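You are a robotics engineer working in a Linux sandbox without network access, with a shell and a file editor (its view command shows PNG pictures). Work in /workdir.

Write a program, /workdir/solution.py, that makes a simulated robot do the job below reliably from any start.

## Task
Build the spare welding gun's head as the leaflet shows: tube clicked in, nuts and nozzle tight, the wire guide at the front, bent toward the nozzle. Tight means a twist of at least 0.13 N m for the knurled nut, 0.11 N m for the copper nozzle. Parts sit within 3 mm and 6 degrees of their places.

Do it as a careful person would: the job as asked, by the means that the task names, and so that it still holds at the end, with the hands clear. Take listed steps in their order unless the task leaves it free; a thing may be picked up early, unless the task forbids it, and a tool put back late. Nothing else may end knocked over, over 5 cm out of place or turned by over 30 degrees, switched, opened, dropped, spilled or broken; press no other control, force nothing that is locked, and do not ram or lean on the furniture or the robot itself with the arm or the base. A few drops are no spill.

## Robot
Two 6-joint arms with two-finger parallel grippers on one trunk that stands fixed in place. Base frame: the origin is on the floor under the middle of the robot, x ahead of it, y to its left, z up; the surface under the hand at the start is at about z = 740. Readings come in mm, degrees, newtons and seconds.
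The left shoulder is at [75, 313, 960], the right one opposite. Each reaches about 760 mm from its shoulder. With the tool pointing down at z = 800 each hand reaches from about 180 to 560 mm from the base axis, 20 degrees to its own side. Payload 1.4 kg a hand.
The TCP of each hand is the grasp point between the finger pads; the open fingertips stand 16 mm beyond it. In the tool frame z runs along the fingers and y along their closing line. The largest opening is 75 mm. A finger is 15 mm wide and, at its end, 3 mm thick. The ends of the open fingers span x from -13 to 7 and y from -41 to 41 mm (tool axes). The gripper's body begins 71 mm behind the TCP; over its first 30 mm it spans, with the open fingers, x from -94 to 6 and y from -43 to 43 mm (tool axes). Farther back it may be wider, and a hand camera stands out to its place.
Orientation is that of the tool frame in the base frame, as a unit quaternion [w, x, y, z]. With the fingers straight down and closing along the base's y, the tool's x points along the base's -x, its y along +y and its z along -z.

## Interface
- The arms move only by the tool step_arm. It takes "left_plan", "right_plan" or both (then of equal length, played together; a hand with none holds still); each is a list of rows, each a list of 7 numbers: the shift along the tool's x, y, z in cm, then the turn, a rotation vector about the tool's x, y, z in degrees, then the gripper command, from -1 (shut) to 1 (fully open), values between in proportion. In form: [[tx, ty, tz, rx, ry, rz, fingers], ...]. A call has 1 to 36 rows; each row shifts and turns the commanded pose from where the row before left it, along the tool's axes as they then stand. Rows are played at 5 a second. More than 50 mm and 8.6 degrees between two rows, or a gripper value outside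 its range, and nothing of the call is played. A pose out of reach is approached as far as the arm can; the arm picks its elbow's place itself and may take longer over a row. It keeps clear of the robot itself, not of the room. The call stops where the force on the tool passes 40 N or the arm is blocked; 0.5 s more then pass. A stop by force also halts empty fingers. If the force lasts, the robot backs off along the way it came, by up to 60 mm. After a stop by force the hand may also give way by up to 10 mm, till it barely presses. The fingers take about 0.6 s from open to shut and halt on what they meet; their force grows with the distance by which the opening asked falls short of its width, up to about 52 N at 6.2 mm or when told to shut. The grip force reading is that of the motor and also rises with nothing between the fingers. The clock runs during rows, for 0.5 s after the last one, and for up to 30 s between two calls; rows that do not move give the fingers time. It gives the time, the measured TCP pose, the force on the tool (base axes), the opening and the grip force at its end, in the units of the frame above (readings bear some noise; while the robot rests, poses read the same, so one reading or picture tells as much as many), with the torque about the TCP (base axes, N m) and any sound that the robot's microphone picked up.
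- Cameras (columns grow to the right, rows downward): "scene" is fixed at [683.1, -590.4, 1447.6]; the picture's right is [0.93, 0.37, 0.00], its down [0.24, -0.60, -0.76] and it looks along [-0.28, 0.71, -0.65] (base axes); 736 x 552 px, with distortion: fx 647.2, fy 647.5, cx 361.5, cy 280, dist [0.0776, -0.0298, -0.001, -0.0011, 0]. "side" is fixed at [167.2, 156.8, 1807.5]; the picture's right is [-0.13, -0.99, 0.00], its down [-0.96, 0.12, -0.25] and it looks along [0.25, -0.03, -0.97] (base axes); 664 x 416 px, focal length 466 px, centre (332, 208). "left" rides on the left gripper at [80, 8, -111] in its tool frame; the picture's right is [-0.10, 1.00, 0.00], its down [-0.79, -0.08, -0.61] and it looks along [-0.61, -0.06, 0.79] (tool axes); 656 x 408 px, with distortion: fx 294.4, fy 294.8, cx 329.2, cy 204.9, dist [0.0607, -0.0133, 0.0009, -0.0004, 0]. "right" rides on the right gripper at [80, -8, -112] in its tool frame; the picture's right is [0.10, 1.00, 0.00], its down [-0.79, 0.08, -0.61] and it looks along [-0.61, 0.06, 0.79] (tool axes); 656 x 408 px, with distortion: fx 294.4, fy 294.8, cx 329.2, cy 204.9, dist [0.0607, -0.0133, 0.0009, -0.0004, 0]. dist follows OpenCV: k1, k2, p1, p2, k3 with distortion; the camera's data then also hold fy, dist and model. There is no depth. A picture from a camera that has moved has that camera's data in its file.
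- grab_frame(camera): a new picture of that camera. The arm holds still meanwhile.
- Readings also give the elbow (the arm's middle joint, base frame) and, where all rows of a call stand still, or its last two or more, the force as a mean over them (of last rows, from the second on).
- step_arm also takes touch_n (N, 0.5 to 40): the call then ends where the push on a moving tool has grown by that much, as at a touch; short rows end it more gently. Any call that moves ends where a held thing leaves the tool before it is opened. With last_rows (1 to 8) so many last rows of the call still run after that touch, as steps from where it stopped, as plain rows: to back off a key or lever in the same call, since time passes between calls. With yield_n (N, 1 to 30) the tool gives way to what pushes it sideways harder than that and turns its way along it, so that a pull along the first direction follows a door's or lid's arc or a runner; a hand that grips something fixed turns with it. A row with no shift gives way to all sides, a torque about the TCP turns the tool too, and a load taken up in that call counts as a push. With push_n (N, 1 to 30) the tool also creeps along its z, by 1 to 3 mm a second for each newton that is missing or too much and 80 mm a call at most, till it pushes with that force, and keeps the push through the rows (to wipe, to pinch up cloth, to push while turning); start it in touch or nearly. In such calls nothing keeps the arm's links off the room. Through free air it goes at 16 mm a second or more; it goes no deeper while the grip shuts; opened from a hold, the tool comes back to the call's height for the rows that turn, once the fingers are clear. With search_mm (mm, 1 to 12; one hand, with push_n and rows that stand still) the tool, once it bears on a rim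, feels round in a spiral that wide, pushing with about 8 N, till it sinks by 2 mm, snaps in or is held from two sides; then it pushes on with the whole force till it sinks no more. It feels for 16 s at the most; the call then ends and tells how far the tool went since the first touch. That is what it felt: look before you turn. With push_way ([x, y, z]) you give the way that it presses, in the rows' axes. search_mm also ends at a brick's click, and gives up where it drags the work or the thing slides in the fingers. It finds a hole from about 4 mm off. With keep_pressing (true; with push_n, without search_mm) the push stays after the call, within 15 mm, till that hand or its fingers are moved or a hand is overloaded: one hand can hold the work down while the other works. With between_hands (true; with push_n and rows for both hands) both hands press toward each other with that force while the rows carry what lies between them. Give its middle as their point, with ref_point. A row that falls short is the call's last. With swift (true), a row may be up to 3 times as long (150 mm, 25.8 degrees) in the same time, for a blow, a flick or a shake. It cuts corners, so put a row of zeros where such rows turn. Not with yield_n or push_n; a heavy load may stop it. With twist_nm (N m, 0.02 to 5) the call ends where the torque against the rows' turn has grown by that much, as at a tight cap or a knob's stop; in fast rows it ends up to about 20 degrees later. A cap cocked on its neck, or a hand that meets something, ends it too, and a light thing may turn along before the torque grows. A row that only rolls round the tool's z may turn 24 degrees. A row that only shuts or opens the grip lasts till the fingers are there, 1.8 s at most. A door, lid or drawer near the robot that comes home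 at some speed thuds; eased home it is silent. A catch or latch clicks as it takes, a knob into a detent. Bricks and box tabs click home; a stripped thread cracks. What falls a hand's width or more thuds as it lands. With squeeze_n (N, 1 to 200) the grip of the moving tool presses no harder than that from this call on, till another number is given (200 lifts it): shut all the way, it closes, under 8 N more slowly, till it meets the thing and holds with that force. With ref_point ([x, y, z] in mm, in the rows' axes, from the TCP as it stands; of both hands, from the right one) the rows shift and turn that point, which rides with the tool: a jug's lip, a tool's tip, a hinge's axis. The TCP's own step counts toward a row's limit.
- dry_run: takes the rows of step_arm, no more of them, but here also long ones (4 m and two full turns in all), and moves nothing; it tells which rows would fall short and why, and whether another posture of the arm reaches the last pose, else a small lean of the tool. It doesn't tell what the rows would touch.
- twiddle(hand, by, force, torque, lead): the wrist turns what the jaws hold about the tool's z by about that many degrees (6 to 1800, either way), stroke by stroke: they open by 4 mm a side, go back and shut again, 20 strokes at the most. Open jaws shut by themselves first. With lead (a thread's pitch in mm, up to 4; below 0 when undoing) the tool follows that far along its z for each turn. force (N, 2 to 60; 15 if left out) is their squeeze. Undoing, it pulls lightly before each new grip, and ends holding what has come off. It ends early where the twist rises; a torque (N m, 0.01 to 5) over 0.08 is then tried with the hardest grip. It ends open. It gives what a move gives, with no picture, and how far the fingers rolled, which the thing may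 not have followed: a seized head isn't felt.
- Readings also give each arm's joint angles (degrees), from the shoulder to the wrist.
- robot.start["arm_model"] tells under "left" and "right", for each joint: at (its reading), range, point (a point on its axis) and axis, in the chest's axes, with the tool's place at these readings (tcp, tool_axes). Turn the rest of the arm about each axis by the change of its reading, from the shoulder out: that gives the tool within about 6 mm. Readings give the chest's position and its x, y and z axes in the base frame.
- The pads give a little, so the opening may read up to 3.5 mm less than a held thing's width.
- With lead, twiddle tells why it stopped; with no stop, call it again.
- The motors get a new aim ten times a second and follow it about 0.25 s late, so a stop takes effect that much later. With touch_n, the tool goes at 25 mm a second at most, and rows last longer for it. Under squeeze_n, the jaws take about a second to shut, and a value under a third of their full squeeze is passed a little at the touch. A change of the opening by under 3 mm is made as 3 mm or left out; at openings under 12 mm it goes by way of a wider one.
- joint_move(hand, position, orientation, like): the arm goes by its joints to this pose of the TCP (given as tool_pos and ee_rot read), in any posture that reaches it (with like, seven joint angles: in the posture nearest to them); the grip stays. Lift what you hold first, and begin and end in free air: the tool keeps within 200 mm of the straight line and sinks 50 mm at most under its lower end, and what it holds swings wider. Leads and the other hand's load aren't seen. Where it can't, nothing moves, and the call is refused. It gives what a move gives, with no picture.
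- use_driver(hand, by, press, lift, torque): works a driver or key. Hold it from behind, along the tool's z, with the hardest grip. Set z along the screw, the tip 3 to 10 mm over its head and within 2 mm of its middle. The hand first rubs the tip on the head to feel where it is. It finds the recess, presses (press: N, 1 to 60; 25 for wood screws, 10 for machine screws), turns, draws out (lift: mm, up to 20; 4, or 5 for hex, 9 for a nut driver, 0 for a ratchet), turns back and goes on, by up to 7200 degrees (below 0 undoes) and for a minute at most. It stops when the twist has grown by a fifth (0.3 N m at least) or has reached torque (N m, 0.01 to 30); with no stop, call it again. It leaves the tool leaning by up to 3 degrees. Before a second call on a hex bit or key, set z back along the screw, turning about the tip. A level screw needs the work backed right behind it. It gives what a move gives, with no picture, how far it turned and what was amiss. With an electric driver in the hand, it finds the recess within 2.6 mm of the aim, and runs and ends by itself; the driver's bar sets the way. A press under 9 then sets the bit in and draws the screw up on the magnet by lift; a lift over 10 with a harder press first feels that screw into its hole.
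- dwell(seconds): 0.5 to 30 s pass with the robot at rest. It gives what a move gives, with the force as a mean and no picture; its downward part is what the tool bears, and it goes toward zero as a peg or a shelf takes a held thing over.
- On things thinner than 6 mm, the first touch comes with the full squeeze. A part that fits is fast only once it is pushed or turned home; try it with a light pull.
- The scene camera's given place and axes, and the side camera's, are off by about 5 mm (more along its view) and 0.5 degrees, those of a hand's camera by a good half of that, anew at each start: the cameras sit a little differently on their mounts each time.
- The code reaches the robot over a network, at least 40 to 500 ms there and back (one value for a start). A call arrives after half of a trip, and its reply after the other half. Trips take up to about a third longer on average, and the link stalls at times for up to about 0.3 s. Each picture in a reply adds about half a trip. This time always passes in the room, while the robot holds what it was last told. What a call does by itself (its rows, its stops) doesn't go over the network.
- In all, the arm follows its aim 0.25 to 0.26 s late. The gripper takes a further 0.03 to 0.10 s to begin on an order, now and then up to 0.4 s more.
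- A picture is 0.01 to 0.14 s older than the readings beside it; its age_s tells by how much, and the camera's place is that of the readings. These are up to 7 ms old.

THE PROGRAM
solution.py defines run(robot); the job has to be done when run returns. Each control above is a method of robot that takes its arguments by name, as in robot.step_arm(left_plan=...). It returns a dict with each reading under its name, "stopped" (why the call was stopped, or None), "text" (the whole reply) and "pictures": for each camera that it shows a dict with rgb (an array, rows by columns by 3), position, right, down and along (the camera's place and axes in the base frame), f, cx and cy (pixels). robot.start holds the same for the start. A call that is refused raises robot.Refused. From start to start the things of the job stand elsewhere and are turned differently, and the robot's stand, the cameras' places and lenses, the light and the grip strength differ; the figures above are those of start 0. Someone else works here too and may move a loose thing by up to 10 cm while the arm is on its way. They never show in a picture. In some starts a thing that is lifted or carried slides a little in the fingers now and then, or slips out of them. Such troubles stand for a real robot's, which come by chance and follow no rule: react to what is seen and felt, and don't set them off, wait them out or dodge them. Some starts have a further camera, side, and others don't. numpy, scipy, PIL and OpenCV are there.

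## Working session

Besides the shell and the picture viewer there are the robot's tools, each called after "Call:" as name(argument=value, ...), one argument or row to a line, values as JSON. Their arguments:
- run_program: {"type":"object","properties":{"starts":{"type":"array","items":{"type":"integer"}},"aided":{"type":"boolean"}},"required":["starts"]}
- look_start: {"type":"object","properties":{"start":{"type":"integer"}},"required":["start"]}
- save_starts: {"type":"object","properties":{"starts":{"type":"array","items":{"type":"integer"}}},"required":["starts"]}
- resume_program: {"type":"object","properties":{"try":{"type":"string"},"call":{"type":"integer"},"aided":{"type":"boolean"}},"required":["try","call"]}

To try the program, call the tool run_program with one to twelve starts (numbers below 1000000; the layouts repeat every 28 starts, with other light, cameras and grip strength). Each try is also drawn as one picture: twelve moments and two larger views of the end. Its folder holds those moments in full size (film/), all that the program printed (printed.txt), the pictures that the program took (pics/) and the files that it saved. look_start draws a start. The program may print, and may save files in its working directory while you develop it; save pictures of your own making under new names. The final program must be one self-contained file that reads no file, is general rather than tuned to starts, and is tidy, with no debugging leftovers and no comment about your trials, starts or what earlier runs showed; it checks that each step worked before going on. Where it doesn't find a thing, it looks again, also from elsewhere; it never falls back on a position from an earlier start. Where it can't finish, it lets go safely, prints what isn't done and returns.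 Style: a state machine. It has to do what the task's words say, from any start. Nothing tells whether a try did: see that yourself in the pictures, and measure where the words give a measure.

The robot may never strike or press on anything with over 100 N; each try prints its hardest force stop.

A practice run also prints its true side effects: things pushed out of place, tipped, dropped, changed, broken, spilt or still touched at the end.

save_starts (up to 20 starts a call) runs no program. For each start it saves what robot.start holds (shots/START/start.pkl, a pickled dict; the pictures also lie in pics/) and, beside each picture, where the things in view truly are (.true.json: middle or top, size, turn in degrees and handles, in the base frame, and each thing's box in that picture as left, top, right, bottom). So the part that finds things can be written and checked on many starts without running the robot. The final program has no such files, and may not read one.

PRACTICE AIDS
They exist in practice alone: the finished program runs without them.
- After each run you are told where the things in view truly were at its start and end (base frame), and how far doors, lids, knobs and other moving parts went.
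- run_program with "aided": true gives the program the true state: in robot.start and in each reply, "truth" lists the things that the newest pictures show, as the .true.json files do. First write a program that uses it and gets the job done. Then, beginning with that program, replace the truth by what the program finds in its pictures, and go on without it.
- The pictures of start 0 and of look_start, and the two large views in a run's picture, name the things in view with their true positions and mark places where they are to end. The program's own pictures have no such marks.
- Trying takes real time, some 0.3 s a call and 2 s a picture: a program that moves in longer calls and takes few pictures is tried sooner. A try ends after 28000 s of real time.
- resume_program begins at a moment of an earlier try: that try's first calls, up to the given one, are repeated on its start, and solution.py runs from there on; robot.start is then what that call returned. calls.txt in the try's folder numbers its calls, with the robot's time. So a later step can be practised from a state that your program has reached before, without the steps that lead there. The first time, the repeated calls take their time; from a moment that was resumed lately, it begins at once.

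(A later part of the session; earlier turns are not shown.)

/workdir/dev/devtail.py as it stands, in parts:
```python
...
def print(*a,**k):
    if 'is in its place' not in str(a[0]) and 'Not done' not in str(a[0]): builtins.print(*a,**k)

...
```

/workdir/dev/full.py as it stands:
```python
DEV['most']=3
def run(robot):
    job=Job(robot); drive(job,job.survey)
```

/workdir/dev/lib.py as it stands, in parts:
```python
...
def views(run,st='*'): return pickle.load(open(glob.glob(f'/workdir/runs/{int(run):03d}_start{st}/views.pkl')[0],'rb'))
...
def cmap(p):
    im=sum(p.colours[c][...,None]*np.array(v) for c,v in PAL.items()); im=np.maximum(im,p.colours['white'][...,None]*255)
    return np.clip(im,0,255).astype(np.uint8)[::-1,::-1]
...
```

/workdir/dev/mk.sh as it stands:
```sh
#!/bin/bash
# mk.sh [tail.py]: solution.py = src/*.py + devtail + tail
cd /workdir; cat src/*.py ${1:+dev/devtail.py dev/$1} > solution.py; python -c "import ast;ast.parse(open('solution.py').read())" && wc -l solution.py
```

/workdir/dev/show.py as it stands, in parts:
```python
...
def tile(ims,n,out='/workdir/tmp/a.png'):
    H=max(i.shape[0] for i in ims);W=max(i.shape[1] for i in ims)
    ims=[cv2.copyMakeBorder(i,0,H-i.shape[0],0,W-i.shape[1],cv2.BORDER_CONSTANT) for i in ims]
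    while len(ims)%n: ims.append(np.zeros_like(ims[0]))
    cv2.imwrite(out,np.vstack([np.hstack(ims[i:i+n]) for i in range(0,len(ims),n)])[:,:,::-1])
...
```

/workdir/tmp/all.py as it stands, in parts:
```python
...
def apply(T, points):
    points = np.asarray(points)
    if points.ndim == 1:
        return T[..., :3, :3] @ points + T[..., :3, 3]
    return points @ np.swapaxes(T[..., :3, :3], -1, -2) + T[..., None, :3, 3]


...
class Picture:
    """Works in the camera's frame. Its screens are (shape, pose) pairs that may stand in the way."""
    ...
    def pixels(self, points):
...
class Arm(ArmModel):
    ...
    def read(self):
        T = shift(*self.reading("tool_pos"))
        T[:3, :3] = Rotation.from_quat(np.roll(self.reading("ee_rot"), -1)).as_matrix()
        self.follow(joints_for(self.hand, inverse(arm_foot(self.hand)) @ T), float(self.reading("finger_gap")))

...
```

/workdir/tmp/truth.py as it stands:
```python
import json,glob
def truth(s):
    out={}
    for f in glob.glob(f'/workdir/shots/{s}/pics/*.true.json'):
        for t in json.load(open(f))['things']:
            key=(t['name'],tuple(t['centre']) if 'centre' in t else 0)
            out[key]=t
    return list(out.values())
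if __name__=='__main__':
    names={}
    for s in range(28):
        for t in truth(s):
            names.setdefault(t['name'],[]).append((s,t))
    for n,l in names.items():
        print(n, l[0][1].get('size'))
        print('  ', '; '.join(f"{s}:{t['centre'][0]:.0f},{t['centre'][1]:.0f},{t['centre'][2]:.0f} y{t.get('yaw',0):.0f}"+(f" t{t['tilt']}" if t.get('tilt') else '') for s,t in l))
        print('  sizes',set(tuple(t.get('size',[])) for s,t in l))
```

```bash
cd /workdir; cat tmp/m1.txt tmp/m2.txt; ps aux | grep mock | head; nproc
```

```text
0 ['end: calls 262 t=544.800000000001 real=80 todo 0']
1 ['end: calls 509 t=499.50000000000125 real=137 todo 0']
2 ['end: calls 756 t=510.5000000000013 real=196 todo 0']
3 ['end: calls 1003 t=501.70000000000147 real=252 todo 0']
4 ['end: calls 1247 t=501.0000000000013 real=329 todo 0']
5 ['end: calls 1493 t=494.2000000000016 real=404 todo 0']
6 ['end: calls 1743 t=509.20000000000147 real=472 todo 0']
7 ['end: calls 2005 t=529.2000000000014 real=575 todo 0']
8 ['end: calls 2252 t=509.50000000000136 real=645 todo 0']
9 ['end: calls 2497 t=491.5000000000016 real=721 todo 0']
10 ['end: calls 2759 t=532.6000000000014 real=817 todo 0']
11 ['end: calls 3023 t=540.8000000000012 real=869 todo 0']
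14 ['end: calls 246 t=487.40000000000157 real=73 todo 0']
15 ['end: calls 506 t=528.6000000000014 real=139 todo 0']
16 ['end: calls 766 t=526.2000000000016 real=213 todo 0']
17 ['end: calls 1028 t=527.8000000000014 real=312 todo 0']
18 ['end: calls 1291 t=538.9000000000015 real=413 todo 0']
19 ['end: calls 1542 t=505.30000000000143 real=482 todo 0']
20 ['end: calls 1788 t=498.20000000000164 real=554 todo 0']
21 ['end: calls 2050 t=545.6000000000013 real=639 todo 0']
22 ['end: calls 2310 t=540.6000000000014 real=745 todo 0']
23 ['end: calls 2559 t=501.70000000000135 real=829 todo 0']
agent     9254  0.0  0.0   4320  2640 ?        S    10:37   0:00 grep mock
2
```

```bash
cd /workdir; sleep 150; cat tmp/m1.txt tmp/m2.txt | tail -n +13 | grep -E "^(12|13|24|25|26|27)"; pkill -f mock.py; dev/mk.sh full.py
```

```text
12 ['end: calls 3270 t=501.3000000000015 real=936 todo 0']
13 ['end: calls 3519 t=507.90000000000146 real=990 todo 0']
24 ['end: calls 2805 t=500.0000000000014 real=894 todo 0']
25 ['end: calls 3050 t=496.7000000000014 real=942 todo 0']
26 ['end: calls 3298 t=509.80000000000155 real=1007 todo 0']
2241 solution.py
```

Call:
run_program(
  starts=[37,39,43,33,28,31,38,41],
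)

```text
start 37: the program ran to its end; ended at 1450 s after 573 calls; force stops 0; side effects: none; picture: runs/046_start37/film.png
truly, at the start (base frame, mm): collimator lens middle [442.0, 306.0, 746.0], turned -104.0 degrees; focus lens middle [327.0, -54.0, 746.0], turned 52.0 degrees; seal frame middle [502.0, 104.0, 744.0], turned -160.0 degrees; cover glass middle [316.0, 125.0, 746.0], turned -42.0 degrees; front plate middle [339.0, 247.0, 752.0], turned 53.0 degrees; guide arm middle [412.0, -457.0, 746.0], turned 104.0 degrees; wire guide middle [561.0, -332.0, 800.0], turned -90.0 degrees; knurled nut middle [393.0, -43.0, 750.0], turned -77.0 degrees; knurled nut middle [426.0, -163.0, 750.0], turned 62.0 degrees; scale tube middle [483.0, -332.0, 783.0], turned -90.0 degrees; copper nozzle middle [373.0, -228.0, 758.0], turned -89.0 degrees
truly, at the end (base frame, mm): collimator lens middle [498.0, -82.0, 828.0], turned 91.0 degrees; focus lens middle [498.0, -82.0, 840.0], turned 90.0 degrees; seal frame middle [498.0, -82.0, 850.0], turned -90.0 degrees; cover glass middle [498.0, -82.0, 861.0], turned -91.0 degrees; front plate middle [498.0, -83.0, 879.0], turned 90.0 degrees; guide arm middle [482.0, -83.0, 885.0], turned -90.0 degrees; wire guide middle [469.0, -83.0, 925.0], turned -90.0 degrees; knurled nut middle [498.0, -108.0, 889.0], turned -19.0 degrees; knurled nut middle [498.0, -56.0, 889.0], turned 14.0 degrees; scale tube middle [498.0, -83.0, 908.0], turned -23.0 degrees; copper nozzle middle [498.0, -83.0, 954.0], turned -13.0 degrees
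end: calls 573 t=1450.3 real=2693 todo 0

start 39: the program ran to its end; ended at 1517 s after 706 calls; force stops 0; side effects: none; picture: runs/046_start39/film.png
truly, at the start (base frame, mm): collimator lens middle [653.0, -18.0, 746.0], turned 64.0 degrees; focus lens middle [568.0, 278.0, 746.0], turned 32.0 degrees; seal frame middle [355.0, 5.0, 744.0], turned 109.0 degrees; cover glass middle [447.0, 303.0, 746.0], turned 73.0 degrees; front plate middle [441.0, 147.0, 752.0], turned -169.0 degrees; guide arm middle [499.0, -72.0, 746.0], turned -125.0 degrees; wire guide middle [611.0, -182.0, 800.0], turned -90.0 degrees; knurled nut middle [532.0, 173.0, 750.0], turned -68.0 degrees; knurled nut middle [420.0, -24.0, 750.0], turned -116.0 degrees; scale tube middle [533.0, -182.0, 783.0], turned -90.0 degrees; copper nozzle middle [330.0, -111.0, 758.0], turned -102.0 degrees
truly, at the end (base frame, mm): collimator lens middle [548.0, 67.0, 828.0], turned -90.0 degrees; focus lens middle [548.0, 67.0, 840.0], turned 90.0 degrees; seal frame middle [548.0, 67.0, 850.0], turned 90.0 degrees; cover glass middle [548.0, 68.0, 861.0], turned 90.0 degrees; front plate middle [548.0, 67.0, 879.0], turned -90.0 degrees; guide arm middle [532.0, 67.0, 885.0], turned -90.0 degrees; wire guide middle [518.0, 67.0, 924.0], turned -90.0 degrees; knurled nut middle [548.0, 42.0, 889.0], turned -111.0 degrees; knurled nut middle [548.0, 94.0, 889.0], turned -160.0 degrees; scale tube middle [548.0, 67.0, 908.0], turned -134.0 degrees; copper nozzle middle [548.0, 67.0, 954.0], turned -85.0 degrees; blue work t-shirt middle [546.0, -559.0, 777.0], its own corners (two of the hem, then the upper outer ends) [[447.0, -599.0, 742.0], [540.0, -525.0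, 743.0], [455.0, -445.0, 741.0], [498.0, -615.0, 741.0]], the middle of its top edge [653.0, -456.0, 742.0], 14% lying open
[337] Trouble in screw: the knurled nut is not between the fingers.
end: calls 706 t=1516.8 real=2889 todo 0

start 43: the program ran to its end; ended at 1413 s after 577 calls; force stops 0; side effects: none; picture: runs/046_start43/film.png
truly, at the start (base frame, mm): collimator lens middle [614.0, 137.0, 746.0], turned 175.0 degrees; focus lens middle [416.0, 412.0, 746.0], turned 67.0 degrees; seal frame middle [393.0, 197.0, 744.0], turned -130.0 degrees; cover glass middle [518.0, 264.0, 746.0], turned 67.0 degrees; front plate middle [574.0, -5.0, 752.0], turned -36.0 degrees; guide arm middle [448.0, -243.0, 746.0], turned 145.0 degrees; wire guide middle [561.0, -132.0, 800.0], turned -90.0 degrees; knurled nut middle [305.0, 71.0, 750.0], turned -107.0 degrees; knurled nut middle [347.0, -4.0, 750.0], turned -134.0 degrees; scale tube middle [483.0, -132.0, 783.0], turned -90.0 degrees; copper nozzle middle [346.0, -96.0, 758.0], turned -64.0 degrees; blue work t-shirt middle [496.0, -509.0, 777.0], its own corners (two of the hem, then the upper outer ends) [[397.0, -549.0, 742.0], [490.0, -475.0, 743.0], [405.0, -395.0, 741.0], [448.0, -565.0, 741.0]], the middle of its top edge [603.0, -406.0, 742.0], 14% lying open
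truly, at the end (base frame, mm): collimator lens middle [498.0, 117.0, 828.0], turned 90.0 degrees; focus lens middle [498.0, 117.0, 840.0], turned 90.0 degrees; seal frame middle [499.0, 117.0, 850.0], turned -90.0 degrees; cover glass middle [498.0, 117.0, 861.0], turned 90.0 degrees; front plate middle [498.0, 117.0, 879.0], turned -90.0 degrees; guide arm middle [482.0, 117.0, 885.0], turned -90.0 degrees; wire guide middle [469.0, 117.0, 924.0], turned -90.0 degrees; knurled nut middle [498.0, 92.0, 889.0], turned 69.0 degrees; knurled nut middle [498.0, 144.0, 889.0], turned 121.0 degrees; scale tube middle [498.0, 117.0, 908.0], turned -124.0 degrees; copper nozzle middle [498.0, 117.0, 954.0], turned -51.0 degrees; blue work t-shirt middle [496.0, -509.0, 777.0], its own corners (two of the hem, then the upper outer ends) [[397.0, -549.0, 742.0], [490.0, -475.0, 743.0], [405.0, -395.0, 741.0], [448.0, -565.0, 741.0]], the middle of its top edge [603.0, -406.0, 742.0], 14% lying open
end: calls 577 t=1412.7 real=2621 todo 0

start 33: the program ran to its end; ended at 1352 s after 604 calls; force stops 0; side effects: none; picture: runs/046_start33/film.png
truly, at the start (base frame, mm): collimator lens middle [394.0, 271.0, 746.0], turned 42.0 degrees; focus lens middle [529.0, 127.0, 746.0], turned -175.0 degrees; seal frame middle [455.0, 168.0, 744.0], turned -88.0 degrees; cover glass middle [633.0, 105.0, 746.0], turned 79.0 degrees; front plate middle [651.0, 200.0, 752.0], turned -21.0 degrees; guide arm middle [399.0, 34.0, 746.0], turned 51.0 degrees; wire guide middle [561.0, -332.0, 800.0], turned -90.0 degrees; knurled nut middle [314.0, -47.0, 750.0], turned -62.0 degrees; knurled nut middle [370.0, -36.0, 750.0], turned 99.0 degrees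; scale tube middle [483.0, -332.0, 783.0], turned -90.0 degrees; copper nozzle middle [417.0, -204.0, 749.0], turned 41.0 degrees; blue work t-shirt middle [496.0, -709.0, 777.0], its own corners (two of the hem, then the upper outer ends) [[397.0, -749.0, 742.0], [490.0, -675.0, 743.0], [405.0, -595.0, 741.0], [448.0, -765.0, 741.0]], the middle of its top edge [603.0, -606.0, 742.0], 14% lying open
truly, at the end (base frame, mm): collimator lens middle [498.0, -82.0, 828.0], turned -90.0 degrees; focus lens middle [498.0, -83.0, 840.0], turned -90.0 degrees; seal frame middle [498.0, -83.0, 850.0], turned -90.0 degrees; cover glass middle [498.0, -82.0, 861.0], turned 90.0 degrees; front plate middle [498.0, -83.0, 879.0], turned -90.0 degrees; guide arm middle [482.0, -83.0, 885.0], turned -90.0 degrees; wire guide middle [470.0, -83.0, 925.0], turned -90.0 degrees; knurled nut middle [498.0, -56.0, 889.0], turned -128.0 degrees; knurled nut middle [498.0, -108.0, 889.0], turned 27.0 degrees; scale tube middle [498.0, -83.0, 908.0], turned -116.0 degrees; copper nozzle middle [498.0, -83.0, 954.0], turned 177.0 degrees
end: calls 604 t=1352.0 real=2577 todo 0

start 28: the program ran to its end; ended at 1321 s after 600 calls; force stops 0; side effects: none; picture: runs/046_start28/film.png
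truly, at the start (base frame, mm): collimator lens middle [354.0, 302.0, 746.0], turned 110.0 degrees; focus lens middle [538.0, 261.0, 746.0], turned 149.0 degrees; seal frame middle [503.0, 400.0, 744.0], turned 180.0 degrees; cover glass middle [614.0, 359.0, 746.0], turned 39.0 degrees; front plate middle [368.0, 173.0, 752.0], turned -41.0 degrees; guide arm middle [563.0, 161.0, 746.0], turned 60.0 degrees; wire guide middle [561.0, -182.0, 800.0], turned -90.0 degrees; knurled nut middle [448.0, 187.0, 750.0], turned -75.0 degrees; knurled nut middle [378.0, 87.0, 750.0], turned 177.0 degrees; scale tube middle [483.0, -182.0, 783.0], turned -90.0 degrees; copper nozzle middle [397.0, -244.0, 749.0], turned 171.0 degrees
truly, at the end (base frame, mm): collimator lens middle [498.0, 67.0, 828.0], turned -90.0 degrees; focus lens middle [498.0, 67.0, 840.0], turned 90.0 degrees; seal frame middle [498.0, 67.0, 850.0], turned 90.0 degrees; cover glass middle [498.0, 68.0, 861.0], turned -90.0 degrees; front plate middle [498.0, 68.0, 879.0], turned -90.0 degrees; guide arm middle [482.0, 68.0, 885.0], turned -90.0 degrees; wire guide middle [469.0, 67.0, 925.0], turned -90.0 degrees; knurled nut middle [498.0, 42.0, 889.0], turned -76.0 degrees; knurled nut middle [498.0, 94.0, 889.0], turned 34.0 degrees; scale tube middle [498.0, 68.0, 908.0], turned -139.0 degrees; copper nozzle middle [498.0, 68.0, 954.0], turned -94.0 degrees; blue work t-shirt middle [496.0, -559.0, 777.0], its own corners (two of the hem, then the upper outer ends) [[397.0, -599.0, 742.0], [490.0, -525.0, 743.0], [405.0, -445.0, 741.0], [448.0, -615.0, 741.0]], the middle of its top edge [603.0, -456.0, 742.0], 14% lying open
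[500] Trouble in screw: the right arm did not get to its goal.
end: calls 600 t=1321.3 real=2371 todo 0

start 31: the program ran to its end; ended at 1545 s after 774 calls; force stops 0; side effects: none; picture: runs/046_start31/film.png
truly, at the start (base frame, mm): collimator lens middle [618.0, 73.0, 746.0], turned 21.0 degrees; focus lens middle [477.0, 316.0, 746.0], turned -155.0 degrees; seal frame middle [366.0, 237.0, 744.0], turned -48.0 degrees; cover glass middle [569.0, 288.0, 746.0], turned -80.0 degrees; front plate middle [542.0, 188.0, 752.0], turned -142.0 degrees; guide arm middle [370.0, -335.0, 746.0], turned -24.0 degrees; wire guide middle [561.0, -232.0, 800.0], turned -90.0 degrees; knurled nut middle [461.0, 181.0, 750.0], turned -27.0 degrees; knurled nut middle [379.0, 61.0, 750.0], turned -77.0 degrees; scale tube middle [483.0, -232.0, 783.0], turned -90.0 degrees; copper nozzle middle [321.0, -225.0, 758.0], turned -104.0 degrees; blue work t-shirt middle [496.0, -609.0, 777.0], its own corners (two of the hem, then the upper outer ends) [[397.0, -649.0, 742.0], [490.0, -575.0, 743.0], [405.0, -495.0, 741.0], [448.0, -665.0, 741.0]], the middle of its top edge [603.0, -506.0, 742.0], 14% lying open
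truly, at the end (base frame, mm): collimator lens middle [498.0, 18.0, 828.0], turned -90.0 degrees; focus lens middle [498.0, 18.0, 840.0], turned 90.0 degrees; seal frame middle [498.0, 17.0, 850.0], turned -90.0 degrees; cover glass middle [498.0, 17.0, 861.0], turned -90.0 degrees; front plate middle [498.0, 18.0, 879.0], turned 90.0 degrees; guide arm middle [482.0, 18.0, 885.0], turned -90.0 degrees; wire guide middle [330.0, 40.0, 745.0], turned 40.0 degrees; knurled nut middle [498.0, -8.0, 889.0], turned -31.0 degrees; knurled nut middle [498.0, 44.0, 889.0], turned 156.0 degrees; scale tube middle [498.0, 18.0, 908.0], turned -141.0 degrees; copper nozzle middle [498.0, 18.0, 954.0], turned -96.0 degrees; blue work t-shirt middle [496.0, -609.0, 777.0], its own corners (two of the hem, then the upper outer ends) [[397.0, -649.0, 742.0], [490.0, -575.0, 743.0], [405.0, -495.0, 741.0], [448.0, -665.0, 741.0]], the middle of its top edge [603.0, -506.0, 742.0], 14% lying open
[556] Trouble in approach: the wire guide is not where it was.
[652] Trouble in fit: the wire guide sticks in its socket.
[761] Trouble in fit: the wire guide sticks in its socket.
[773] Trouble in approach: the wire guide is not where it was.
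end: calls 774 t=1545.2 real=2966 todo 1

start 38: the program ran to its end; ended at 453 s after 224 calls; force stops 0; side effects: none; picture: runs/046_start38/film.png
truly, at the start (base frame, mm): collimator lens middle [516.0, 269.0, 746.0], turned 110.0 degrees; focus lens middle [384.0, 312.0, 746.0], turned -18.0 degrees; seal frame middle [625.0, 103.0, 744.0], turned 173.0 degrees; cover glass middle [621.0, 2.0, 746.0], turned -44.0 degrees; front plate middle [343.0, 154.0, 752.0], turned 16.0 degrees; guide arm middle [673.0, -136.0, 746.0], turned 69.0 degrees; wire guide middle [561.0, -232.0, 800.0], turned -90.0 degrees; knurled nut middle [475.0, 122.0, 750.0], turned -111.0 degrees; knurled nut middle [386.0, 37.0, 750.0], turned 8.0 degrees; scale tube middle [483.0, -232.0, 783.0], turned -90.0 degrees; copper nozzle middle [343.0, -119.0, 749.0], turned 83.0 degrees; blue work t-shirt middle [496.0, -609.0, 777.0], its own corners (two of the hem, then the upper outer ends) [[397.0, -649.0, 742.0], [490.0, -575.0, 743.0], [405.0, -495.0, 741.0], [448.0, -665.0, 741.0]], the middle of its top edge [603.0, -506.0, 742.0], 14% lying open
truly, at the end (base frame, mm): collimator lens middle [498.0, 17.0, 828.0], turned 90.0 degrees; focus lens middle [498.0, 17.0, 840.0], turned -90.0 degrees; seal frame middle [498.0, 17.0, 850.0], turned 90.0 degrees; cover glass middle [498.0, 17.0, 861.0], turned -90.0 degrees; front plate middle [498.0, 17.0, 879.0], turned 90.0 degrees; guide arm middle [673.0, -136.0, 746.0], turned 69.0 degrees; wire guide middle [561.0, -232.0, 800.0], turned -90.0 degrees; knurled nut middle [475.0, 122.0, 750.0], turned -111.0 degrees; knurled nut middle [386.0, 37.0, 750.0], turned 8.0 degrees; scale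 tube middle [483.0, -232.0, 783.0], turned -90.0 degrees; copper nozzle middle [343.0, -119.0, 749.0], turned 83.0 degrees; blue work t-shirt middle [496.0, -609.0, 777.0], its own corners (two of the hem, then the upper outer ends) [[397.0, -649.0, 742.0], [490.0, -575.0, 743.0], [405.0, -495.0, 741.0], [448.0, -665.0, 741.0]], the middle of its top edge [603.0, -506.0, 742.0], 14% lying open
[202] Trouble in approach: the knurled nut is not where it was.
[209] Trouble in approach: the knurled nut is not where it was.
[216] Trouble in approach: the knurled nut is not where it was.
[223] Trouble in approach: the knurled nut is not where it was.
end: calls 224 t=452.9 real=712 todo 6

start 41: the program ran to its end; ended at 1357 s after 580 calls; force stops 0; side effects: none; picture: runs/046_start41/film.png
truly, at the start (base frame, mm): collimator lens middle [627.0, 89.0, 746.0], turned -2.0 degrees; focus lens middle [485.0, 181.0, 746.0], turned -35.0 degrees; seal frame middle [629.0, -122.0, 744.0], turned -62.0 degrees; cover glass middle [442.0, 296.0, 746.0], turned -54.0 degrees; front plate middle [375.0, 396.0, 752.0], turned 105.0 degrees; guide arm middle [439.0, -304.0, 746.0], turned -33.0 degrees; wire guide middle [561.0, -232.0, 800.0], turned -90.0 degrees; knurled nut middle [312.0, 48.0, 750.0], turned -92.0 degrees; knurled nut middle [349.0, -3.0, 750.0], turned 141.0 degrees; scale tube middle [483.0, -232.0, 783.0], turned -90.0 degrees; copper nozzle middle [420.0, -180.0, 758.0], turned -112.0 degrees; blue work t-shirt middle [496.0, -609.0, 777.0], its own corners (two of the hem, then the upper outer ends) [[397.0, -649.0, 742.0], [490.0, -575.0, 743.0], [405.0, -495.0, 741.0], [448.0, -665.0, 741.0]], the middle of its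 top edge [603.0, -506.0, 742.0], 14% lying open
truly, at the end (base frame, mm): collimator lens middle [498.0, 17.0, 828.0], turned -90.0 degrees; focus lens middle [498.0, 17.0, 840.0], turned -90.0 degrees; seal frame middle [498.0, 17.0, 850.0], turned 90.0 degrees; cover glass middle [498.0, 18.0, 861.0], turned -90.0 degrees; front plate middle [498.0, 17.0, 879.0], turned -90.0 degrees; guide arm middle [482.0, 17.0, 885.0], turned -90.0 degrees; wire guide middle [470.0, 17.0, 925.0], turned -90.0 degrees; knurled nut middle [498.0, -8.0, 889.0], turned -167.0 degrees; knurled nut middle [498.0, 44.0, 889.0], turned 151.0 degrees; scale tube middle [498.0, 17.0, 908.0], turned -5.0 degrees; copper nozzle middle [498.0, 17.0, 954.0], turned -25.0 degrees; blue work t-shirt middle [496.0, -609.0, 777.0], its own corners (two of the hem, then the upper outer ends) [[397.0, -649.0, 742.0], [490.0, -575.0, 743.0], [405.0, -495.0, 741.0], [448.0, -665.0, 741.0]], the middle of its top edge [603.0, -506.0, 742.0], 14% lying open
end: calls 580 t=1356.6 real=2514 todo 0
```

```bash
cd /workdir; tail -n 45 runs/046_start38/trace.txt | cut -c1-220; echo; grep -n "unknown" runs/046_start*/trace.txt
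```

```text
[172] t=277 NEXT_PART front plate
[172] t=277 PLAN front plate
  right width 40 open 58 tilt 32->32 tcp [-9.1 0.0 19.2] FIT at [-135.4 -155.2 -0.1] lean 0
[172] t=277 APPROACH front plate
   v55 gun q0.73 c0.79 n213; coll q0.87 c0.85 n47; cove q0.88 c0.82 n25; fron q0.72 c0.88 n158; knur q0.78 c0.79 n89
[175] t=290 TAKE front plate
  [178] glance tool-in-goal [-9.7 -0.5 -15.8 -0.2 -0.2 -0.1] goal moved [-0.0 0.0 -0.0] q0.88 c0.74 n47; coll q0.83 c0.92 n33; fron q0.73 c0.89 n153
[186] t=303 FIT front plate
  [190] hover  off [1.1 -1.9 0.6] rot [-0.5 -0.6 -0.0] lead [-1.1 1.9 4.9] F [4.7 1.7 0.1] v58 fron q0.81 c0.93 n119 
  [192] hover  off [0.0 -0.2 1.5] rot [-0.3 -0.0 -0.2] lead [-0.5 1.9 6.3] F [2.8 2.5 -1.5] v59 fron q0.81 c0.94 n119 
  [193] land   off [0.8 -0.8 -6.7] rot [-0.4 -0.2 -0.2] lead [-1.5 2.4 7.8] F [2.4 0.8 -0.6] 
  [194] lower  off [0.7 -0.5 6.0] rot [3.6 3.5 0.3] lead [3.9 -2.9 1.3] F [6.3 5.0 0.0] 
  [195] lower  off [0.8 -0.2 4.0] rot [4.8 4.8 0.7] lead [3.9 -3.4 3.0] F [0.8 2.6 -1.4] 
  [196] lower  off [-0.7 -0.7 7.5] rot [0.3 1.3 0.2] lead [-0.5 2.6 -0.5] F [-4.1 -1.8 -0.6] 
[198] t=326 CHECK front plate
  inspect [0.4 0.2 -0.5 0.2 0.5 -0.1] v60 q0.76 c0.94 
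== checkpoint 5 call 199 t=326.3 real=529
[199] t=326 NEXT_PART knurled nut
[199] t=326 PLAN knurled nut
  left width 20 open 38 tilt 28->28 tcp [-3.5 0.9 21.6] FIT at [-19.2 -111.7 0.0] lean 0
[199] t=326 APPROACH knurled nut
[202] TROUBLE the knurled nut is not where it was v61 gun q0.78 c0.63 n116; coll q0.87 c0.60 n44; fron q0.85 c0.96 n26; knur FAIL q0.81 c0.27 n83; scal q0.82 c0.26 n81; copp q0.79 c0.90 n91
[202] t=353 RECOVER knurled nut
[205] t=359 PLAN knurled nut
[205] t=359 FIND knurled nut
[207] t=362 PLAN knurled nut
  left width 20 open 38 tilt 28->28 tcp [-3.5 0.9 21.6] FIT at [-19.1 -111.8 -0.0] lean 0
[207] t=362 APPROACH knurled nut
[209] TROUBLE the knurled nut is not where it was v63 gun q0.77 c0.62 n108; coll q0.86 c0.59 n42; fron q0.86 c0.94 n31; knur FAIL q0.84 c0.29 n82; scal q0.84 c0.24 n81; copp q0.76 c0.90 n90
[209] t=384 RECOVER knurled nut
[212] t=390 PLAN knurled nut
[212] t=390 FIND knurled nut
[214] t=393 PLAN knurled nut
  left width 20 open 38 tilt 28->28 tcp [-6.2 1.7 22.9] FIT at [-19.1 -111.8 -0.0] lean 0
[214] t=393 APPROACH knurled nut
[216] TROUBLE the knurled nut is not where it was v65 gun q0.79 c0.63 n114; coll q0.86 c0.59 n44; fron q0.82 c0.95 n32; knur FAIL q0.85 c0.28 n82; scal q0.84 c0.23 n81; copp q0.81 c0.91 n90
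[216] t=416 RECOVER knurled nut
[219] t=421 PLAN knurled nut
[219] t=421 FIND knurled nut
[221] t=424 PLAN knurled nut
  left width 20 open 38 tilt 28->28 tcp [-6.2 1.7 22.9] FIT at [-19.3 -111.6 -0.0] lean 0
[221] t=424 APPROACH knurled nut
[223] TROUBLE the knurled nut is not where it was v67 gun q0.77 c0.64 n105; coll q0.87 c0.58 n41; fron q0.83 c0.91 n33; focu q0.86 c0.50 n24; knur FAIL q0.84 c0.30 n82; scal q0.82 c0.23 n74; copp q0.80 c0.91 n91
[223] t=448 GIVE_UP knurled nut
[223] t=448 FINISH knurled nut

runs/046_start28/trace.txt:2:  unknown: []
runs/046_start31/trace.txt:2:  unknown: []
runs/046_start33/trace.txt:2:  unknown: []
runs/046_start37/trace.txt:2:  unknown: []
runs/046_start38/trace.txt:2:  unknown: []
runs/046_start39/trace.txt:2:  unknown: []
runs/046_start41/trace.txt:2:  unknown: []
runs/046_start43/trace.txt:2:  unknown: []
```

```bash
cd /workdir; awk '/checkpoint 10 /{p=1} p' runs/046_start31/trace.txt | cut -c1-170 | awk 'NR<=130'; cat dev/lib.py
```

```text
== checkpoint 10 call 531 t=1203.2 real=2287
[531] t=1203 NEXT_PART wire guide
[531] t=1203 PLAN wire guide
  right width 13 open 31 tilt 28->28 tcp [-0.0 -3.6 34.6] FIT at [250.1 55.0 8.0] lean 0
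[531] t=1203 APPROACH wire guide
   v97 wire q0.87 c0.87 n88
[534] t=1212 TAKE wire guide
  [537] glance tool-in-goal [1.5 -0.1 -19.5 -0.0 0.2 0.0] goal moved [0.0 0.0 -0.0] v98 wire q0.88 c0.83 n78
[543] t=1222 FIT wire guide
[545] t=1225 SET_DOWN wire guide
[551] t=1234 PLAN wire guide
  left width 13 open 31 tilt 32->32 tcp [-0.0 -1.7 30.9] FIT at [20.0 -135.0 -0.9] lean 0
[551] t=1234 APPROACH wire guide
   v101 gun q0.83 c0.92 n140; wire FAIL q0.40 c0.11 n106; wire q0.65 c0.87 n89
[554] t=1246 PLAN wire guide
  left width 13 open 31 tilt 10->10 tcp [-15.4 0.0 27.3] STAGE [-160.0 -120.0] at [20.4 -153.6 6.2] lean 90
[554] t=1246 APPROACH wire guide
[556] TROUBLE the wire guide is not where it was v102 gun q0.82 c0.92 n37; wire FAIL q0.52 c0.69 n99
[556] t=1260 RECOVER wire guide
[559] t=1265 PLAN wire guide
[559] t=1265 FIND wire guide
[562] t=1272 PLAN wire guide
  right width 13 open 31 tilt 10->10 tcp [15.4 -0.0 27.3] STAGE [185.0 -120.0] at [23.3 -159.0 6.2] lean 90
[562] t=1272 APPROACH wire guide
   v104 gun q0.87 c0.91 n67; wire q0.65 c0.79 n85
[564] t=1284 TAKE wire guide
  [567] glance tool-in-goal [1.4 -2.2 -18.5 0.4 0.4 -0.1] goal moved [-0.0 -0.1 0.0] v105 wire q0.61 c0.70 n102
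  [569] glance tool-in-goal [-1.0 -1.0 -17.7 0.1 0.2 0.3] goal moved [0.1 -0.1 0.2] v106 wire q0.62 c0.71 n101
[575] t=1294 SET_DOWN wire guide
[582] t=1308 PLAN wire guide
  right width 13 open 31 tilt 30->60 tcp [14.9 -0.0 38.3] FIT at [185.0 -120.0 6.2] lean 90
[582] t=1308 APPROACH wire guide
   v108 gun q0.83 c0.86 n112; wire q0.58 c0.77 n81
[584] t=1314 TAKE wire guide
  [587] glance tool-in-goal [-1.6 -1.1 -19.1 0.1 -0.0 -0.0] goal moved [-0.4 0.1 0.0] v109 gun q0.80 c0.84 n71; wire q0.62 c0.79 n85
[593] t=1323 FIT wire guide
  [597] hover  off [2.2 0.3 4.0] rot [-0.4 -0.5 -0.0] lead [-1.9 1.3 -0.3] F [-1.8 0.7 0.1] v111 wire q0.81 c0.90 n58 
  [599] hover  off [-0.2 1.1 3.7] rot [-0.2 0.1 0.3] lead [-1.5 0.4 -0.2] F [0.3 0.8 0.5] v112 wire q0.81 c0.90 n58 
  [601] hover  off [-1.8 0.2 2.4] rot [0.0 -0.1 -0.3] lead [-0.6 1.3 0.4] F [-1.2 -0.5 -1.1] v113 wire q0.81 c0.89 n58 
  [603] hover  off [0.2 -1.1 3.3] rot [-0.1 -0.3 -0.2] lead [-0.9 1.4 1.3] F [1.6 1.0 0.5] v114 wire q0.82 c0.91 n58 
  [605] land   off [0.8 -0.2 -8.2] rot [-0.0 -0.0 0.1] lead [-1.7 1.7 -1.6] F [0.5 0.7 1.8] 
  [606] in     off [-1.5 -1.8 5.8] rot [2.2 1.7 0.6] lead [0.1 2.6 -6.3] F [0.9 -1.6 2.3] 
  [607] creep  off [-0.4 -1.8 4.2] rot [-0.0 0.9 0.4] lead [-0.5 3.2 -3.0] F [-7.1 -2.3 1.3] 
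  [608] creep  off [0.1 -1.4 2.8] rot [-0.1 0.8 0.3] lead [-1.0 2.8 -1.7] F [-2.6 -0.6 -0.8] 
  [609] creep  off [0.2 -1.4 0.8] rot [-0.2 0.8 0.3] lead [-1.2 2.7 0.3] F [-2.5 0.2 -0.3] 
  [610] creep  off [0.7 -1.1 -1.2] rot [-0.1 0.7 0.3] lead [-1.6 2.5 2.3] F [-1.8 -0.4 0.4] 
  [611] creep  off [1.5 -1.4 -3.3] rot [-0.3 0.6 0.3] lead [-2.3 2.7 4.4] F [-4.0 -0.5 -1.1] 
  [612] creep  off [1.3 -1.9 -4.7] rot [-0.4 0.6 0.4] lead [-2.1 3.1 5.8] F [-0.2 -0.1 -1.3] 
  [613] drawn  off [-0.5 -4.7 10.8] rot [-0.8 0.6 0.7] lead [-2.7 -14.7 -0.8] F [5.7 2.5 -1.6] 
  [614] creep  off [-0.9 -4.4 1.5] rot [-0.8 0.6 0.6] lead [-2.3 -15.0 -5.9] F [3.5 0.6 1.7] 
  [615] creep  off [-1.2 -4.1 3.3] rot [-0.7 0.7 0.6] lead [-2.1 -15.3 -7.7] F [2.2 0.5 1.0] 
  [616] creep  off [-1.5 -4.3 5.0] rot [-0.6 0.9 0.7] lead [-1.8 -15.2 -9.3] F [2.8 -0.2 2.3] 
  [617] creep  off [-1.4 -4.2 7.2] rot [-0.5 1.1 0.7] lead [-2.0 -15.2 -11.4] F [2.6 0.5 2.0] 
  [618] creep  off [-1.7 -4.2 9.0] rot [-0.5 1.2 0.8] lead [-1.8 -15.3 -13.2] F [1.8 -0.4 2.0] 
  [619] creep  off [-2.6 -4.2 10.9] rot [-0.2 1.4 0.9] lead [-1.1 -15.2 -15.0] F [0.9 -1.7 2.0] 
  [620] creep  off [-2.8 -4.1 12.9] rot [-0.2 1.6 0.9] lead [-1.0 -15.2 -17.0] F [3.3 -0.1 4.8] 
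  [621] creep  off [-2.7 -3.9 15.4] rot [-0.2 1.8 1.0] lead [-1.1 -15.5 -19.4] F [1.9 -1.4 4.9] 
  [622] eased  off [-1.1 -1.7 5.6] rot [-0.1 2.0 0.7] lead [-0.4 2.5 -14.1] F [2.6 -1.4 4.1] 
  [623] creep  off [-1.0 -2.3 4.1] rot [-0.2 1.7 0.6] lead [-0.3 3.1 -2.9] F [-1.9 -1.0 0.1] 
  [624] creep  off [-0.4 -2.5 2.2] rot [-0.4 1.4 0.6] lead [-0.8 3.2 -1.1] F [-1.7 -0.4 -0.7] 
  [625] creep  off [-0.2 -1.7 0.5] rot [-0.3 1.2 0.5] lead [-0.9 2.4 0.5] F [-1.8 -0.1 -0.8] 
  [626] creep  off [0.3 -1.9 -1.5] rot [-0.5 1.0 0.4] lead [-1.3 2.6 2.5] F [-2.0 -0.4 -1.5] 
  [627] creep  off [0.9 -1.5 -2.8] rot [-0.5 0.9 0.4] lead [-1.8 2.2 3.8] F [-0.5 0.6 -0.9] 
  [628] drawn  off [-0.4 -4.5 10.7] rot [-1.2 0.6 0.7] lead [-2.6 -15.5 -3.3] F [4.7 1.8 -1.2] 
  [629] creep  off [-0.9 -4.4 1.7] rot [-1.1 0.8 0.6] lead [-2.3 -15.7 -6.2] F [2.0 -0.3 1.5] 
  [630] creep  off [-1.4 -4.3 3.4] rot [-1.0 1.1 0.5] lead [-1.9 -15.7 -7.9] F [3.5 -0.2 2.6] 
  [631] creep  off [-1.7 -4.6 5.5] rot [-0.8 1.1 0.6] lead [-1.7 -15.4 -9.9] F [2.5 -0.6 2.4] 
  [632] creep  off [-2.0 -4.5 7.6] rot [-0.8 1.3 0.7] lead [-1.5 -15.5 -11.9] F [2.9 0.6 2.5] 
  [633] creep  off [-2.2 -4.1 9.6] rot [-0.8 1.4 0.6] lead [-1.4 -15.9 -13.9] F [3.1 -1.0 2.9] 
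  [634] creep  off [-2.4 -4.1 11.6] rot [-0.6 1.7 0.7] lead [-1.3 -15.9 -15.8] F [0.8 -0.2 2.3] 
  [635] creep  off [-2.7 -4.3 13.7] rot [-0.7 1.9 0.8] lead [-1.1 -15.8 -17.8] F [3.3 -1.0 4.3] 
  [636] creep  off [-2.7 -4.2 16.0] rot [-0.6 2.1 1.0] lead [-1.3 -15.9 -20.0] F [1.2 -2.0 4.6] 
  [637] eased  off [-1.7 -2.3 5.1] rot [-0.2 2.0 0.9] lead [0.3 2.6 -14.3] F [-1.7 -2.4 4.5] 
  [638] creep  off [-1.0 -2.6 4.2] rot [-0.3 1.3 0.6] lead [-0.0 2.9 -3.3] F [-1.9 -0.7 0.7] 
  [639] creep  off [-0.5 -2.1 2.1] rot [-0.3 1.2 0.5] lead [-0.4 2.4 -1.2] F [-3.7 -1.5 -0.9] 
  [640] creep  off [0.2 -1.9 0.7] rot [-0.4 0.8 0.4] lead [-0.9 2.2 0.0] F [-3.1 0.4 -0.6] 
  [641] creep  off [0.6 -1.9 -1.5] rot [-0.5 0.7 0.4] lead [-1.3 2.2 2.2] F [-1.5 0.1 -1.8] 
  [642] creep  off [1.0 -1.7 -3.1] rot [-0.6 0.8 0.4] lead [-1.7 1.9 3.8] F [-0.9 -0.9 -1.1] 
  [643] drawn  off [-0.7 -4.5 9.2] rot [-0.9 0.8 0.8] lead [-2.4 -15.8 -1.9] F [4.1 1.7 0.1] 
  [644] creep  off [-0.9 -4.3 1.2] rot [-0.9 0.9 0.7] lead [-2.2 -16.0 -5.9] F [4.3 0.4 0.8] 
  [645] creep  off [-1.5 -4.1 2.8] rot [-0.8 1.0 0.7] lead [-1.7 -16.2 -7.4] F [3.1 -0.3 2.6] 
  [646] creep  off [-1.5 -4.3 4.6] rot [-0.8 1.0 0.7] lead [-1.6 -16.1 -9.2] F [-2.3 -3.0 1.5] 
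  [647] creep  off [-1.3 -4.2 7.2] rot [-0.8 1.0 0.7] lead [-1.8 -16.2 -11.8] F [1.2 -0.4 1.9] 
  [648] creep  off [-1.4 -4.1 9.2] rot [-0.8 1.2 0.8] lead [-1.9 -16.4 -13.7] F [-3.0 -1.4 2.5] 
  [649] creep  off [-1.9 -4.3 11.5] rot [-0.8 1.4 0.8] lead [-1.5 -16.2 -16.0] F [0.9 -0.6 3.5] 
  [650] creep  off [-2.2 -4.2 13.5] rot [-0.8 1.5 0.8] lead [-1.1 -16.4 -17.9] F [1.9 -1.4 3.8] 
  [651] creep  off [-2.6 -3.9 15.4] rot [-0.7 1.7 0.9] lead [-0.9 -16.6 -19.7] F [1.0 -0.2 3.3] 
  [652] eased  off [-1.9 -2.4 4.7] rot [-0.5 1.8 0.8] lead [0.7 2.1 -14.4] F [-2.6 -2.7 4.7] 
[652] TROUBLE the wire guide sticks in its socket v114 knur q0.80 c0.98 n77; guid q0.86 c0.71 n66; copp q0.85 c0.91 n52; scal q0.84 c0.98 n31; fron q0.88 c0.96 n26; wire 
[652] t=1388 RECOVER wire guide
[655] t=1391 SET_DOWN wire guide
[661] t=1403 PLAN wire guide
  right width 13 open 31 tilt 30->60 tcp [14.9 -0.0 38.3] FIT at [20.0 -135.0 6.2] lean 90
[661] t=1403 APPROACH wire guide
   v116 gun q0.89 c1.00 n50; wire q0.59 c0.78 n81
[663] t=1405 TAKE wire guide
  [666] glance tool-in-goal [-1.4 -0.1 -21.0 0.1 -0.1 -0.2] goal moved [-0.2 0.3 -0.0] v117 gun q0.88 c0.99 n48; wire q0.58 c0.79 n83
[671] t=1413 FIT wire guide
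  [675] hover  off [-0.4 1.1 5.5] rot [0.1 -0.0 -0.4] lead [1.7 1.1 0.1] F [-0.1 0.0 0.5] v119 wire q0.80 c0.91 n59 
  [677] hover  off [0.8 0.6 4.4] rot [0.3 0.1 -0.5] lead [0.9 1.2 0.5] F [0.5 0.8 0.4] v120 wire q0.82 c0.92 n59 
  [679] hover  off [1.8 -0.9 2.8] rot [-0.4 0.1 0.7] lead [0.4 2.1 1.6] F [-0.1 -0.7 0.3] v121 wire q0.85 c0.92 n59 
  [681] hover  off [1.2 0.8 2.7] rot [0.0 0.3 0.3] lead [0.3 0.8 2.2] F [0.8 -0.2 0.1] v122 wire q0.83 c0.91 n59 
  [682] land   off [-0.3 -0.1 -2.5] rot [0.4 0.6 0.5] lead [0.1 1.8 -2.4] F [-1.9 0.4 1.2] 
  [684] hover  off [1.5 0.1 2.5] rot [-0.1 0.0 0.1] lead [0.1 1.2 3.3] F [-1.9 -0.2 0.4] v123 wire q0.83 c0.91 n59 
  [685] land   off [0.7 0.2 -2.1] rot [0.1 0.2 0.2] lead [0.3 1.7 -2.7] F [-0.4 -0.5 1.7] 
  [687] hover  off [-1.7 -1.3 1.7] rot [-0.3 -0.5 0.1] lead [0.7 2.5 3.3] F [-3.6 -1.4 -0.2] v124 wire q0.83 c0.91 n60 
  [689] hover  off [-1.9 0.4 4.3] rot [0.2 0.2 0.4] lead [1.4 1.8 2.4] F [0.9 0.6 -0.2] v125 wire q0.83 c0.91 n60 
  [691] hover  off [-0.6 0.1 3.3] rot [0.0 -0.0 1.1] lead [1.2 1.7 2.8] F [3.8 1.8 0.8] v126 wire q0.82 c0.91 n60 
  [692] land   off [-2.1 -0.6 -2.6] rot [-0.2 0.5 0.5] lead [1.8 2.2 -1.8] F [1.1 -0.7 1.3] 
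  [694] hover  off [-1.6 -0.8 4.1] rot [-0.3 -0.2 -0.5] lead [1.3 2.7 2.7] F [-1.5 0.0 -1.2] v127 wire q0.81 c0.91 n60 
  [696] hover  off [-0.6 1.8 5.7] rot [0.3 0.1 -0.3] lead [0.9 1.5 1.0] F [-0.9 0.0 0.4] v128 wire q0.82 c0.90 n60 
  [698] hover  off [-0.9 0.5 4.0] rot [-0.1 -0.0 -0.2] lead [0.8 1.7 1.5] F [-1.6 0.2 0.4] v129 wire q0.80 c0.91 n59 
  [699] land   off [-1.2 -0.3 -2.4] rot [-0.3 0.5 0.1] lead [1.1 2.3 -3.7] F [1.6 0.8 1.5] 
  [701] hover  off [2.9 0.5 2.5] rot [-0.2 0.1 0.3] lead [0.6 1.4 3.0] F [-1.4 0.0 0.1] v130 wire q0.80 c0.90 n59 
  [703] hover  off [2.0 0.5 3.7] rot [-0.1 0.3 0.2] lead [0.9 1.4 2.7] F [1.0 0.7 0.6] v131 wire q0.81 c0.90 n59 
  [704] land   off [0.7 2.4 -1.8] rot [0.7 0.5 0.2] lead [1.4 -0.3 -2.9] F [0.1 0.1 1.8] 
  [706] hover  off [2.7 -0.9 2.9] rot [-0.0 0.1 0.1] lead [0.3 1.9 3.7] F [1.2 0.0 0.0] v132 wire q0.83 c0.90 n59 
  [708] hover  off [0.6 -0.3 4.6] rot [-0.1 -0.3 -0.4] lead [0.6 1.6 2.9] F [0.5 0.3 -0.5] v133 wire q0.81 c0.92 n59 
  [710] hover  off [0.6 0.1 5.1] rot [0.4 -0.1 -0.2] lead [2.0 1.4 1.8] F [0.9 1.5 0.6] v134 wire q0.82 c0.90 n60 
  [712] hover  off [2.6 -0.2 4.3] rot [0.2 0.3 0.5] lead [1.6 2.0 1.5] F [-3.9 -0.7 0.1] v135 wire q0.82 c0.90 n59 
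  [713] land   off [2.7 0.1 -5.8] rot [0.1 0.3 0.6] lead [0.4 1.3 0.1] F [0.7 0.1 1.0] 
  [714] in     off [-0.0 -1.7 6.1] rot [1.9 1.2 0.6] lead [1.0 2.5 -6.0] F [1.2 -2.7 5.8] 
  [715] creep  off [0.7 -1.1 4.7] rot [0.1 0.8 0.6] lead [0.5 2.7 -2.6] F [-3.2 -1.7 1.6] 
  [716] creep  off [-0.1 -1.9 2.4] rot [0.1 0.8 0.6] lead [1.2 3.4 -0.3] F [-1.4 -1.6 2.7] 
  [717] creep  off [0.7 -1.1 0.9] rot [0.0 0.8 0.5] lead [0.4 2.6 1.2] F [-2.1 -0.6 -1.3] 
  [718] creep  off [0.6 -1.3 -0.2] rot [-0.0 0.6 0.4] lead [0.6 2.7 2.2] F [-3.0 -0.4 -0.7] 
  [719] creep  off [-0.1 -1.4 -0.8] rot [-0.1 0.7 0.4] lead [1.3 2.8 2.8] F [2.9 1.1 -1.2] 
  [720] drawn  off [-0.1 -4.6 10.1] rot [-0.9 0.4 0.6] lead [-1.0 -14.8 -1.5] F [3.5 -0.4 -0.9] 
  [721] creep  off [-0.3 -4.4 0.4] rot [-0.9 0.5 0.4] lead [-0.8 -15.0 -3.7] F [1.0 -0.2 0.0] 
  [722] creep  off [-0.2 -4.1 2.8] rot [-0.6 0.6 0.6] lead [-0.9 -15.3 -6.1] F [1.0 0.6 0.6] 
import glob,sys,pickle,time,os
_src=''.join(open(f).read() for f in sorted(glob.glob('/workdir/src/*.py')))
open('/workdir/tmp/all.py','w').write(_src)
exec(compile(_src,'/workdir/tmp/all.py','exec'))
sys.path[:0]=['/workdir/tmp','/workdir/dev']
from truth import truth
from show import load,tile,crop,plot
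np.set_printoptions(precision=2,suppress=True,linewidth=200)
def start(s): return pickle.load(open(f'/workdir/shots/{s}/start.pkl','rb'))
def overlay(pic,items,f=3,box=None,pad=12):
    P=[pic.edge_model(sh,M)[0] for sh,M in items]; A=np.vstack(P)
    if box is None:
        if not len(A): return pic.rgb[::-1,::-1].copy()
        lo=np.maximum(A.min(0)-pad,0).astype(int); hi=np.minimum(A.max(0)+pad,pic.size).astype(int)
    else: lo=np.array(box[:2]); hi=np.array(box[2:])
    if f>20: f=f/max(hi-lo)
    im=cv2.resize(pic.rgb[lo[1]:hi[1],lo[0]:hi[0]],None,fx=f,fy=f,interpolation=cv2.INTER_CUBIC)
    for u in A: cv2.circle(im,tuple(np.round(((u-lo+.5)*f-.5)*16).astype(int)),14,(255,0,255),-1,cv2.LINE_AA,4)
    return np.ascontiguousarray(im[::-1,::-1])
def views(run,st='*'): return pickle.load(open(glob.glob(f'/workdir/runs/{int(run):03d}_start{st}/views.pkl')[0],'rb'))
SH={t.name:t.shape for t in parts_in_order()}; SH.update(gun=gun_shape(),leaflet=leaflet_shape(),block=block_shape(),stand=stand_shape())
def vshow(V,idx,n=3,scale=.66,box=None,names=None,marks=True):
    ims=[]
    for i in idx:
        v=V[i]; p=Picture(v['data']); items=[(SH[f[0]],f[1]) for f in v['fits'] if marks and (names is None or f[0] in names)]
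        im=overlay(p,items or [(OPEN_JAWS,shift(z=-500))],scale,box=box or (0,0,656,408)); cv2.putText(im,f"{i} {v['hand'][0]}",(2,14),0,.5,(0,255,255),1); ims.append(im)
    tile(ims,n)
PAL=dict(green=(0,200,0),blue=(0,80,255),red=(255,0,0),copper=(255,130,0),brass=(255,255,0),grey=(150,200,255),dark=(160,0,160),wood=(70,70,70))
def cmap(p):
    im=sum(p.colours[c][...,None]*np.array(v) for c,v in PAL.items()); im=np.maximum(im,p.colours['white'][...,None]*255)
    return np.clip(im,0,255).astype(np.uint8)[::-1,::-1]
def load_ck(path):
    class U(pickle.Unpickler):
        def find_class(self,m,n): return globals()[n] if m=='soldev' else super().find_class(m,n)
    return U(open(path,'rb')).load()[0]
def gun_in_base(s):
    T=truth(s); tube=[t for t in T if t['name']=='scale tube']; wire=[t for t in T if t['name']=='wire guide']
    t=tube[0]; G=shift(t['centre'][0],t['centre'][1],740)@turn(2,t['yaw'])
    return G@shift(-250,15,0)
class Fake:
    def __init__(s,st): s.start=start(st)
def true_job(s,robot=None):
    job=Job(robot or Fake(s)); room=job.room; G=gun_in_base(s); room.base.pose=inverse(G); L=job.lookout; L.gun.known=True
    T=truth(s); used=[]
    for part in L.parts:
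        t=[t for t in T if t['name']==part.name and t not in used][0]; used.append(t)
        R=turn(2,t['yaw'])@turn(0,t['tilt'] if t['tilt']>20 else 0); c=part.shape.corners; mid=(c.min(0)+c.max(0))/2
        P=inverse(G)@shift(*t['centre'])@R@shift(*-mid)
        if part.kind not in('tube','wire'): P=shift(z=-part.shape.height(P))@P
        L.put(part,P,0,0); L.ground.append(P[:2,3].copy())
    L.put(L.block,shift(250,20),0,0)
    L.put(L.leaflet,shift(50,max(200,max(p.pose[1,3] for p in L.parts)+65)),0,0)
    return job
```

```bash
cd /workdir/dev; cat > q1.py <<'EOF'
exec(open('/workdir/dev/lib.py').read())
V=views(46,38)
ims=[]
for i in (61,62):
    p=Picture(V[i]['data']); ims+= [np.ascontiguousarray(p.rgb[::-1,::-1]),np.ascontiguousarray(cmap(p))]
    print([(f[0],round(f[3],2),round(f[4],2)) for f in V[i]['fits']])
    f=[f for f in V[i]['fits'] if f[0]=='knurled nut'][-1]
    c=p.pixels(apply(f[1],np.array([0,0,20.9]))).round().astype(int); c2=p.pixels(apply(f[1],np.array([6,0,20.9]))).round().astype(int)
    print(c,p.rgb[c2[1],c2[0]],np.median(p.rgb[p.colours['wood']>.9],0))
tile(ims,2)
EOF
python q1.py
```

```text
[('gun', np.float64(0.78), np.float64(0.63)), ('collimator lens', np.float64(0.87), np.float64(0.6)), ('front plate', np.float64(0.85), np.float64(0.96)), ('knurled nut', np.float64(0.81), np.float64(0.27)), ('scale tube', np.float64(0.82), np.float64(0.26)), ('copper nozzle', np.float64(0.79), np.float64(0.9))]
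[323 161] [81 79 74] [130. 109.  73.]
[('gun', np.float64(0.8), np.float64(0.9)), ('front plate', np.float64(0.84), np.float64(0.9)), ('knurled nut', np.float64(0.83), np.float64(0.91)), ('copper nozzle', np.float64(0.79), np.float64(0.96)), ('wire guide', np.float64(0.77), np.float64(0.9)), ('knurled nut', np.float64(0.84), np.float64(0.8))]
[339 119] [53 51 45] [143. 118.  75.]
```

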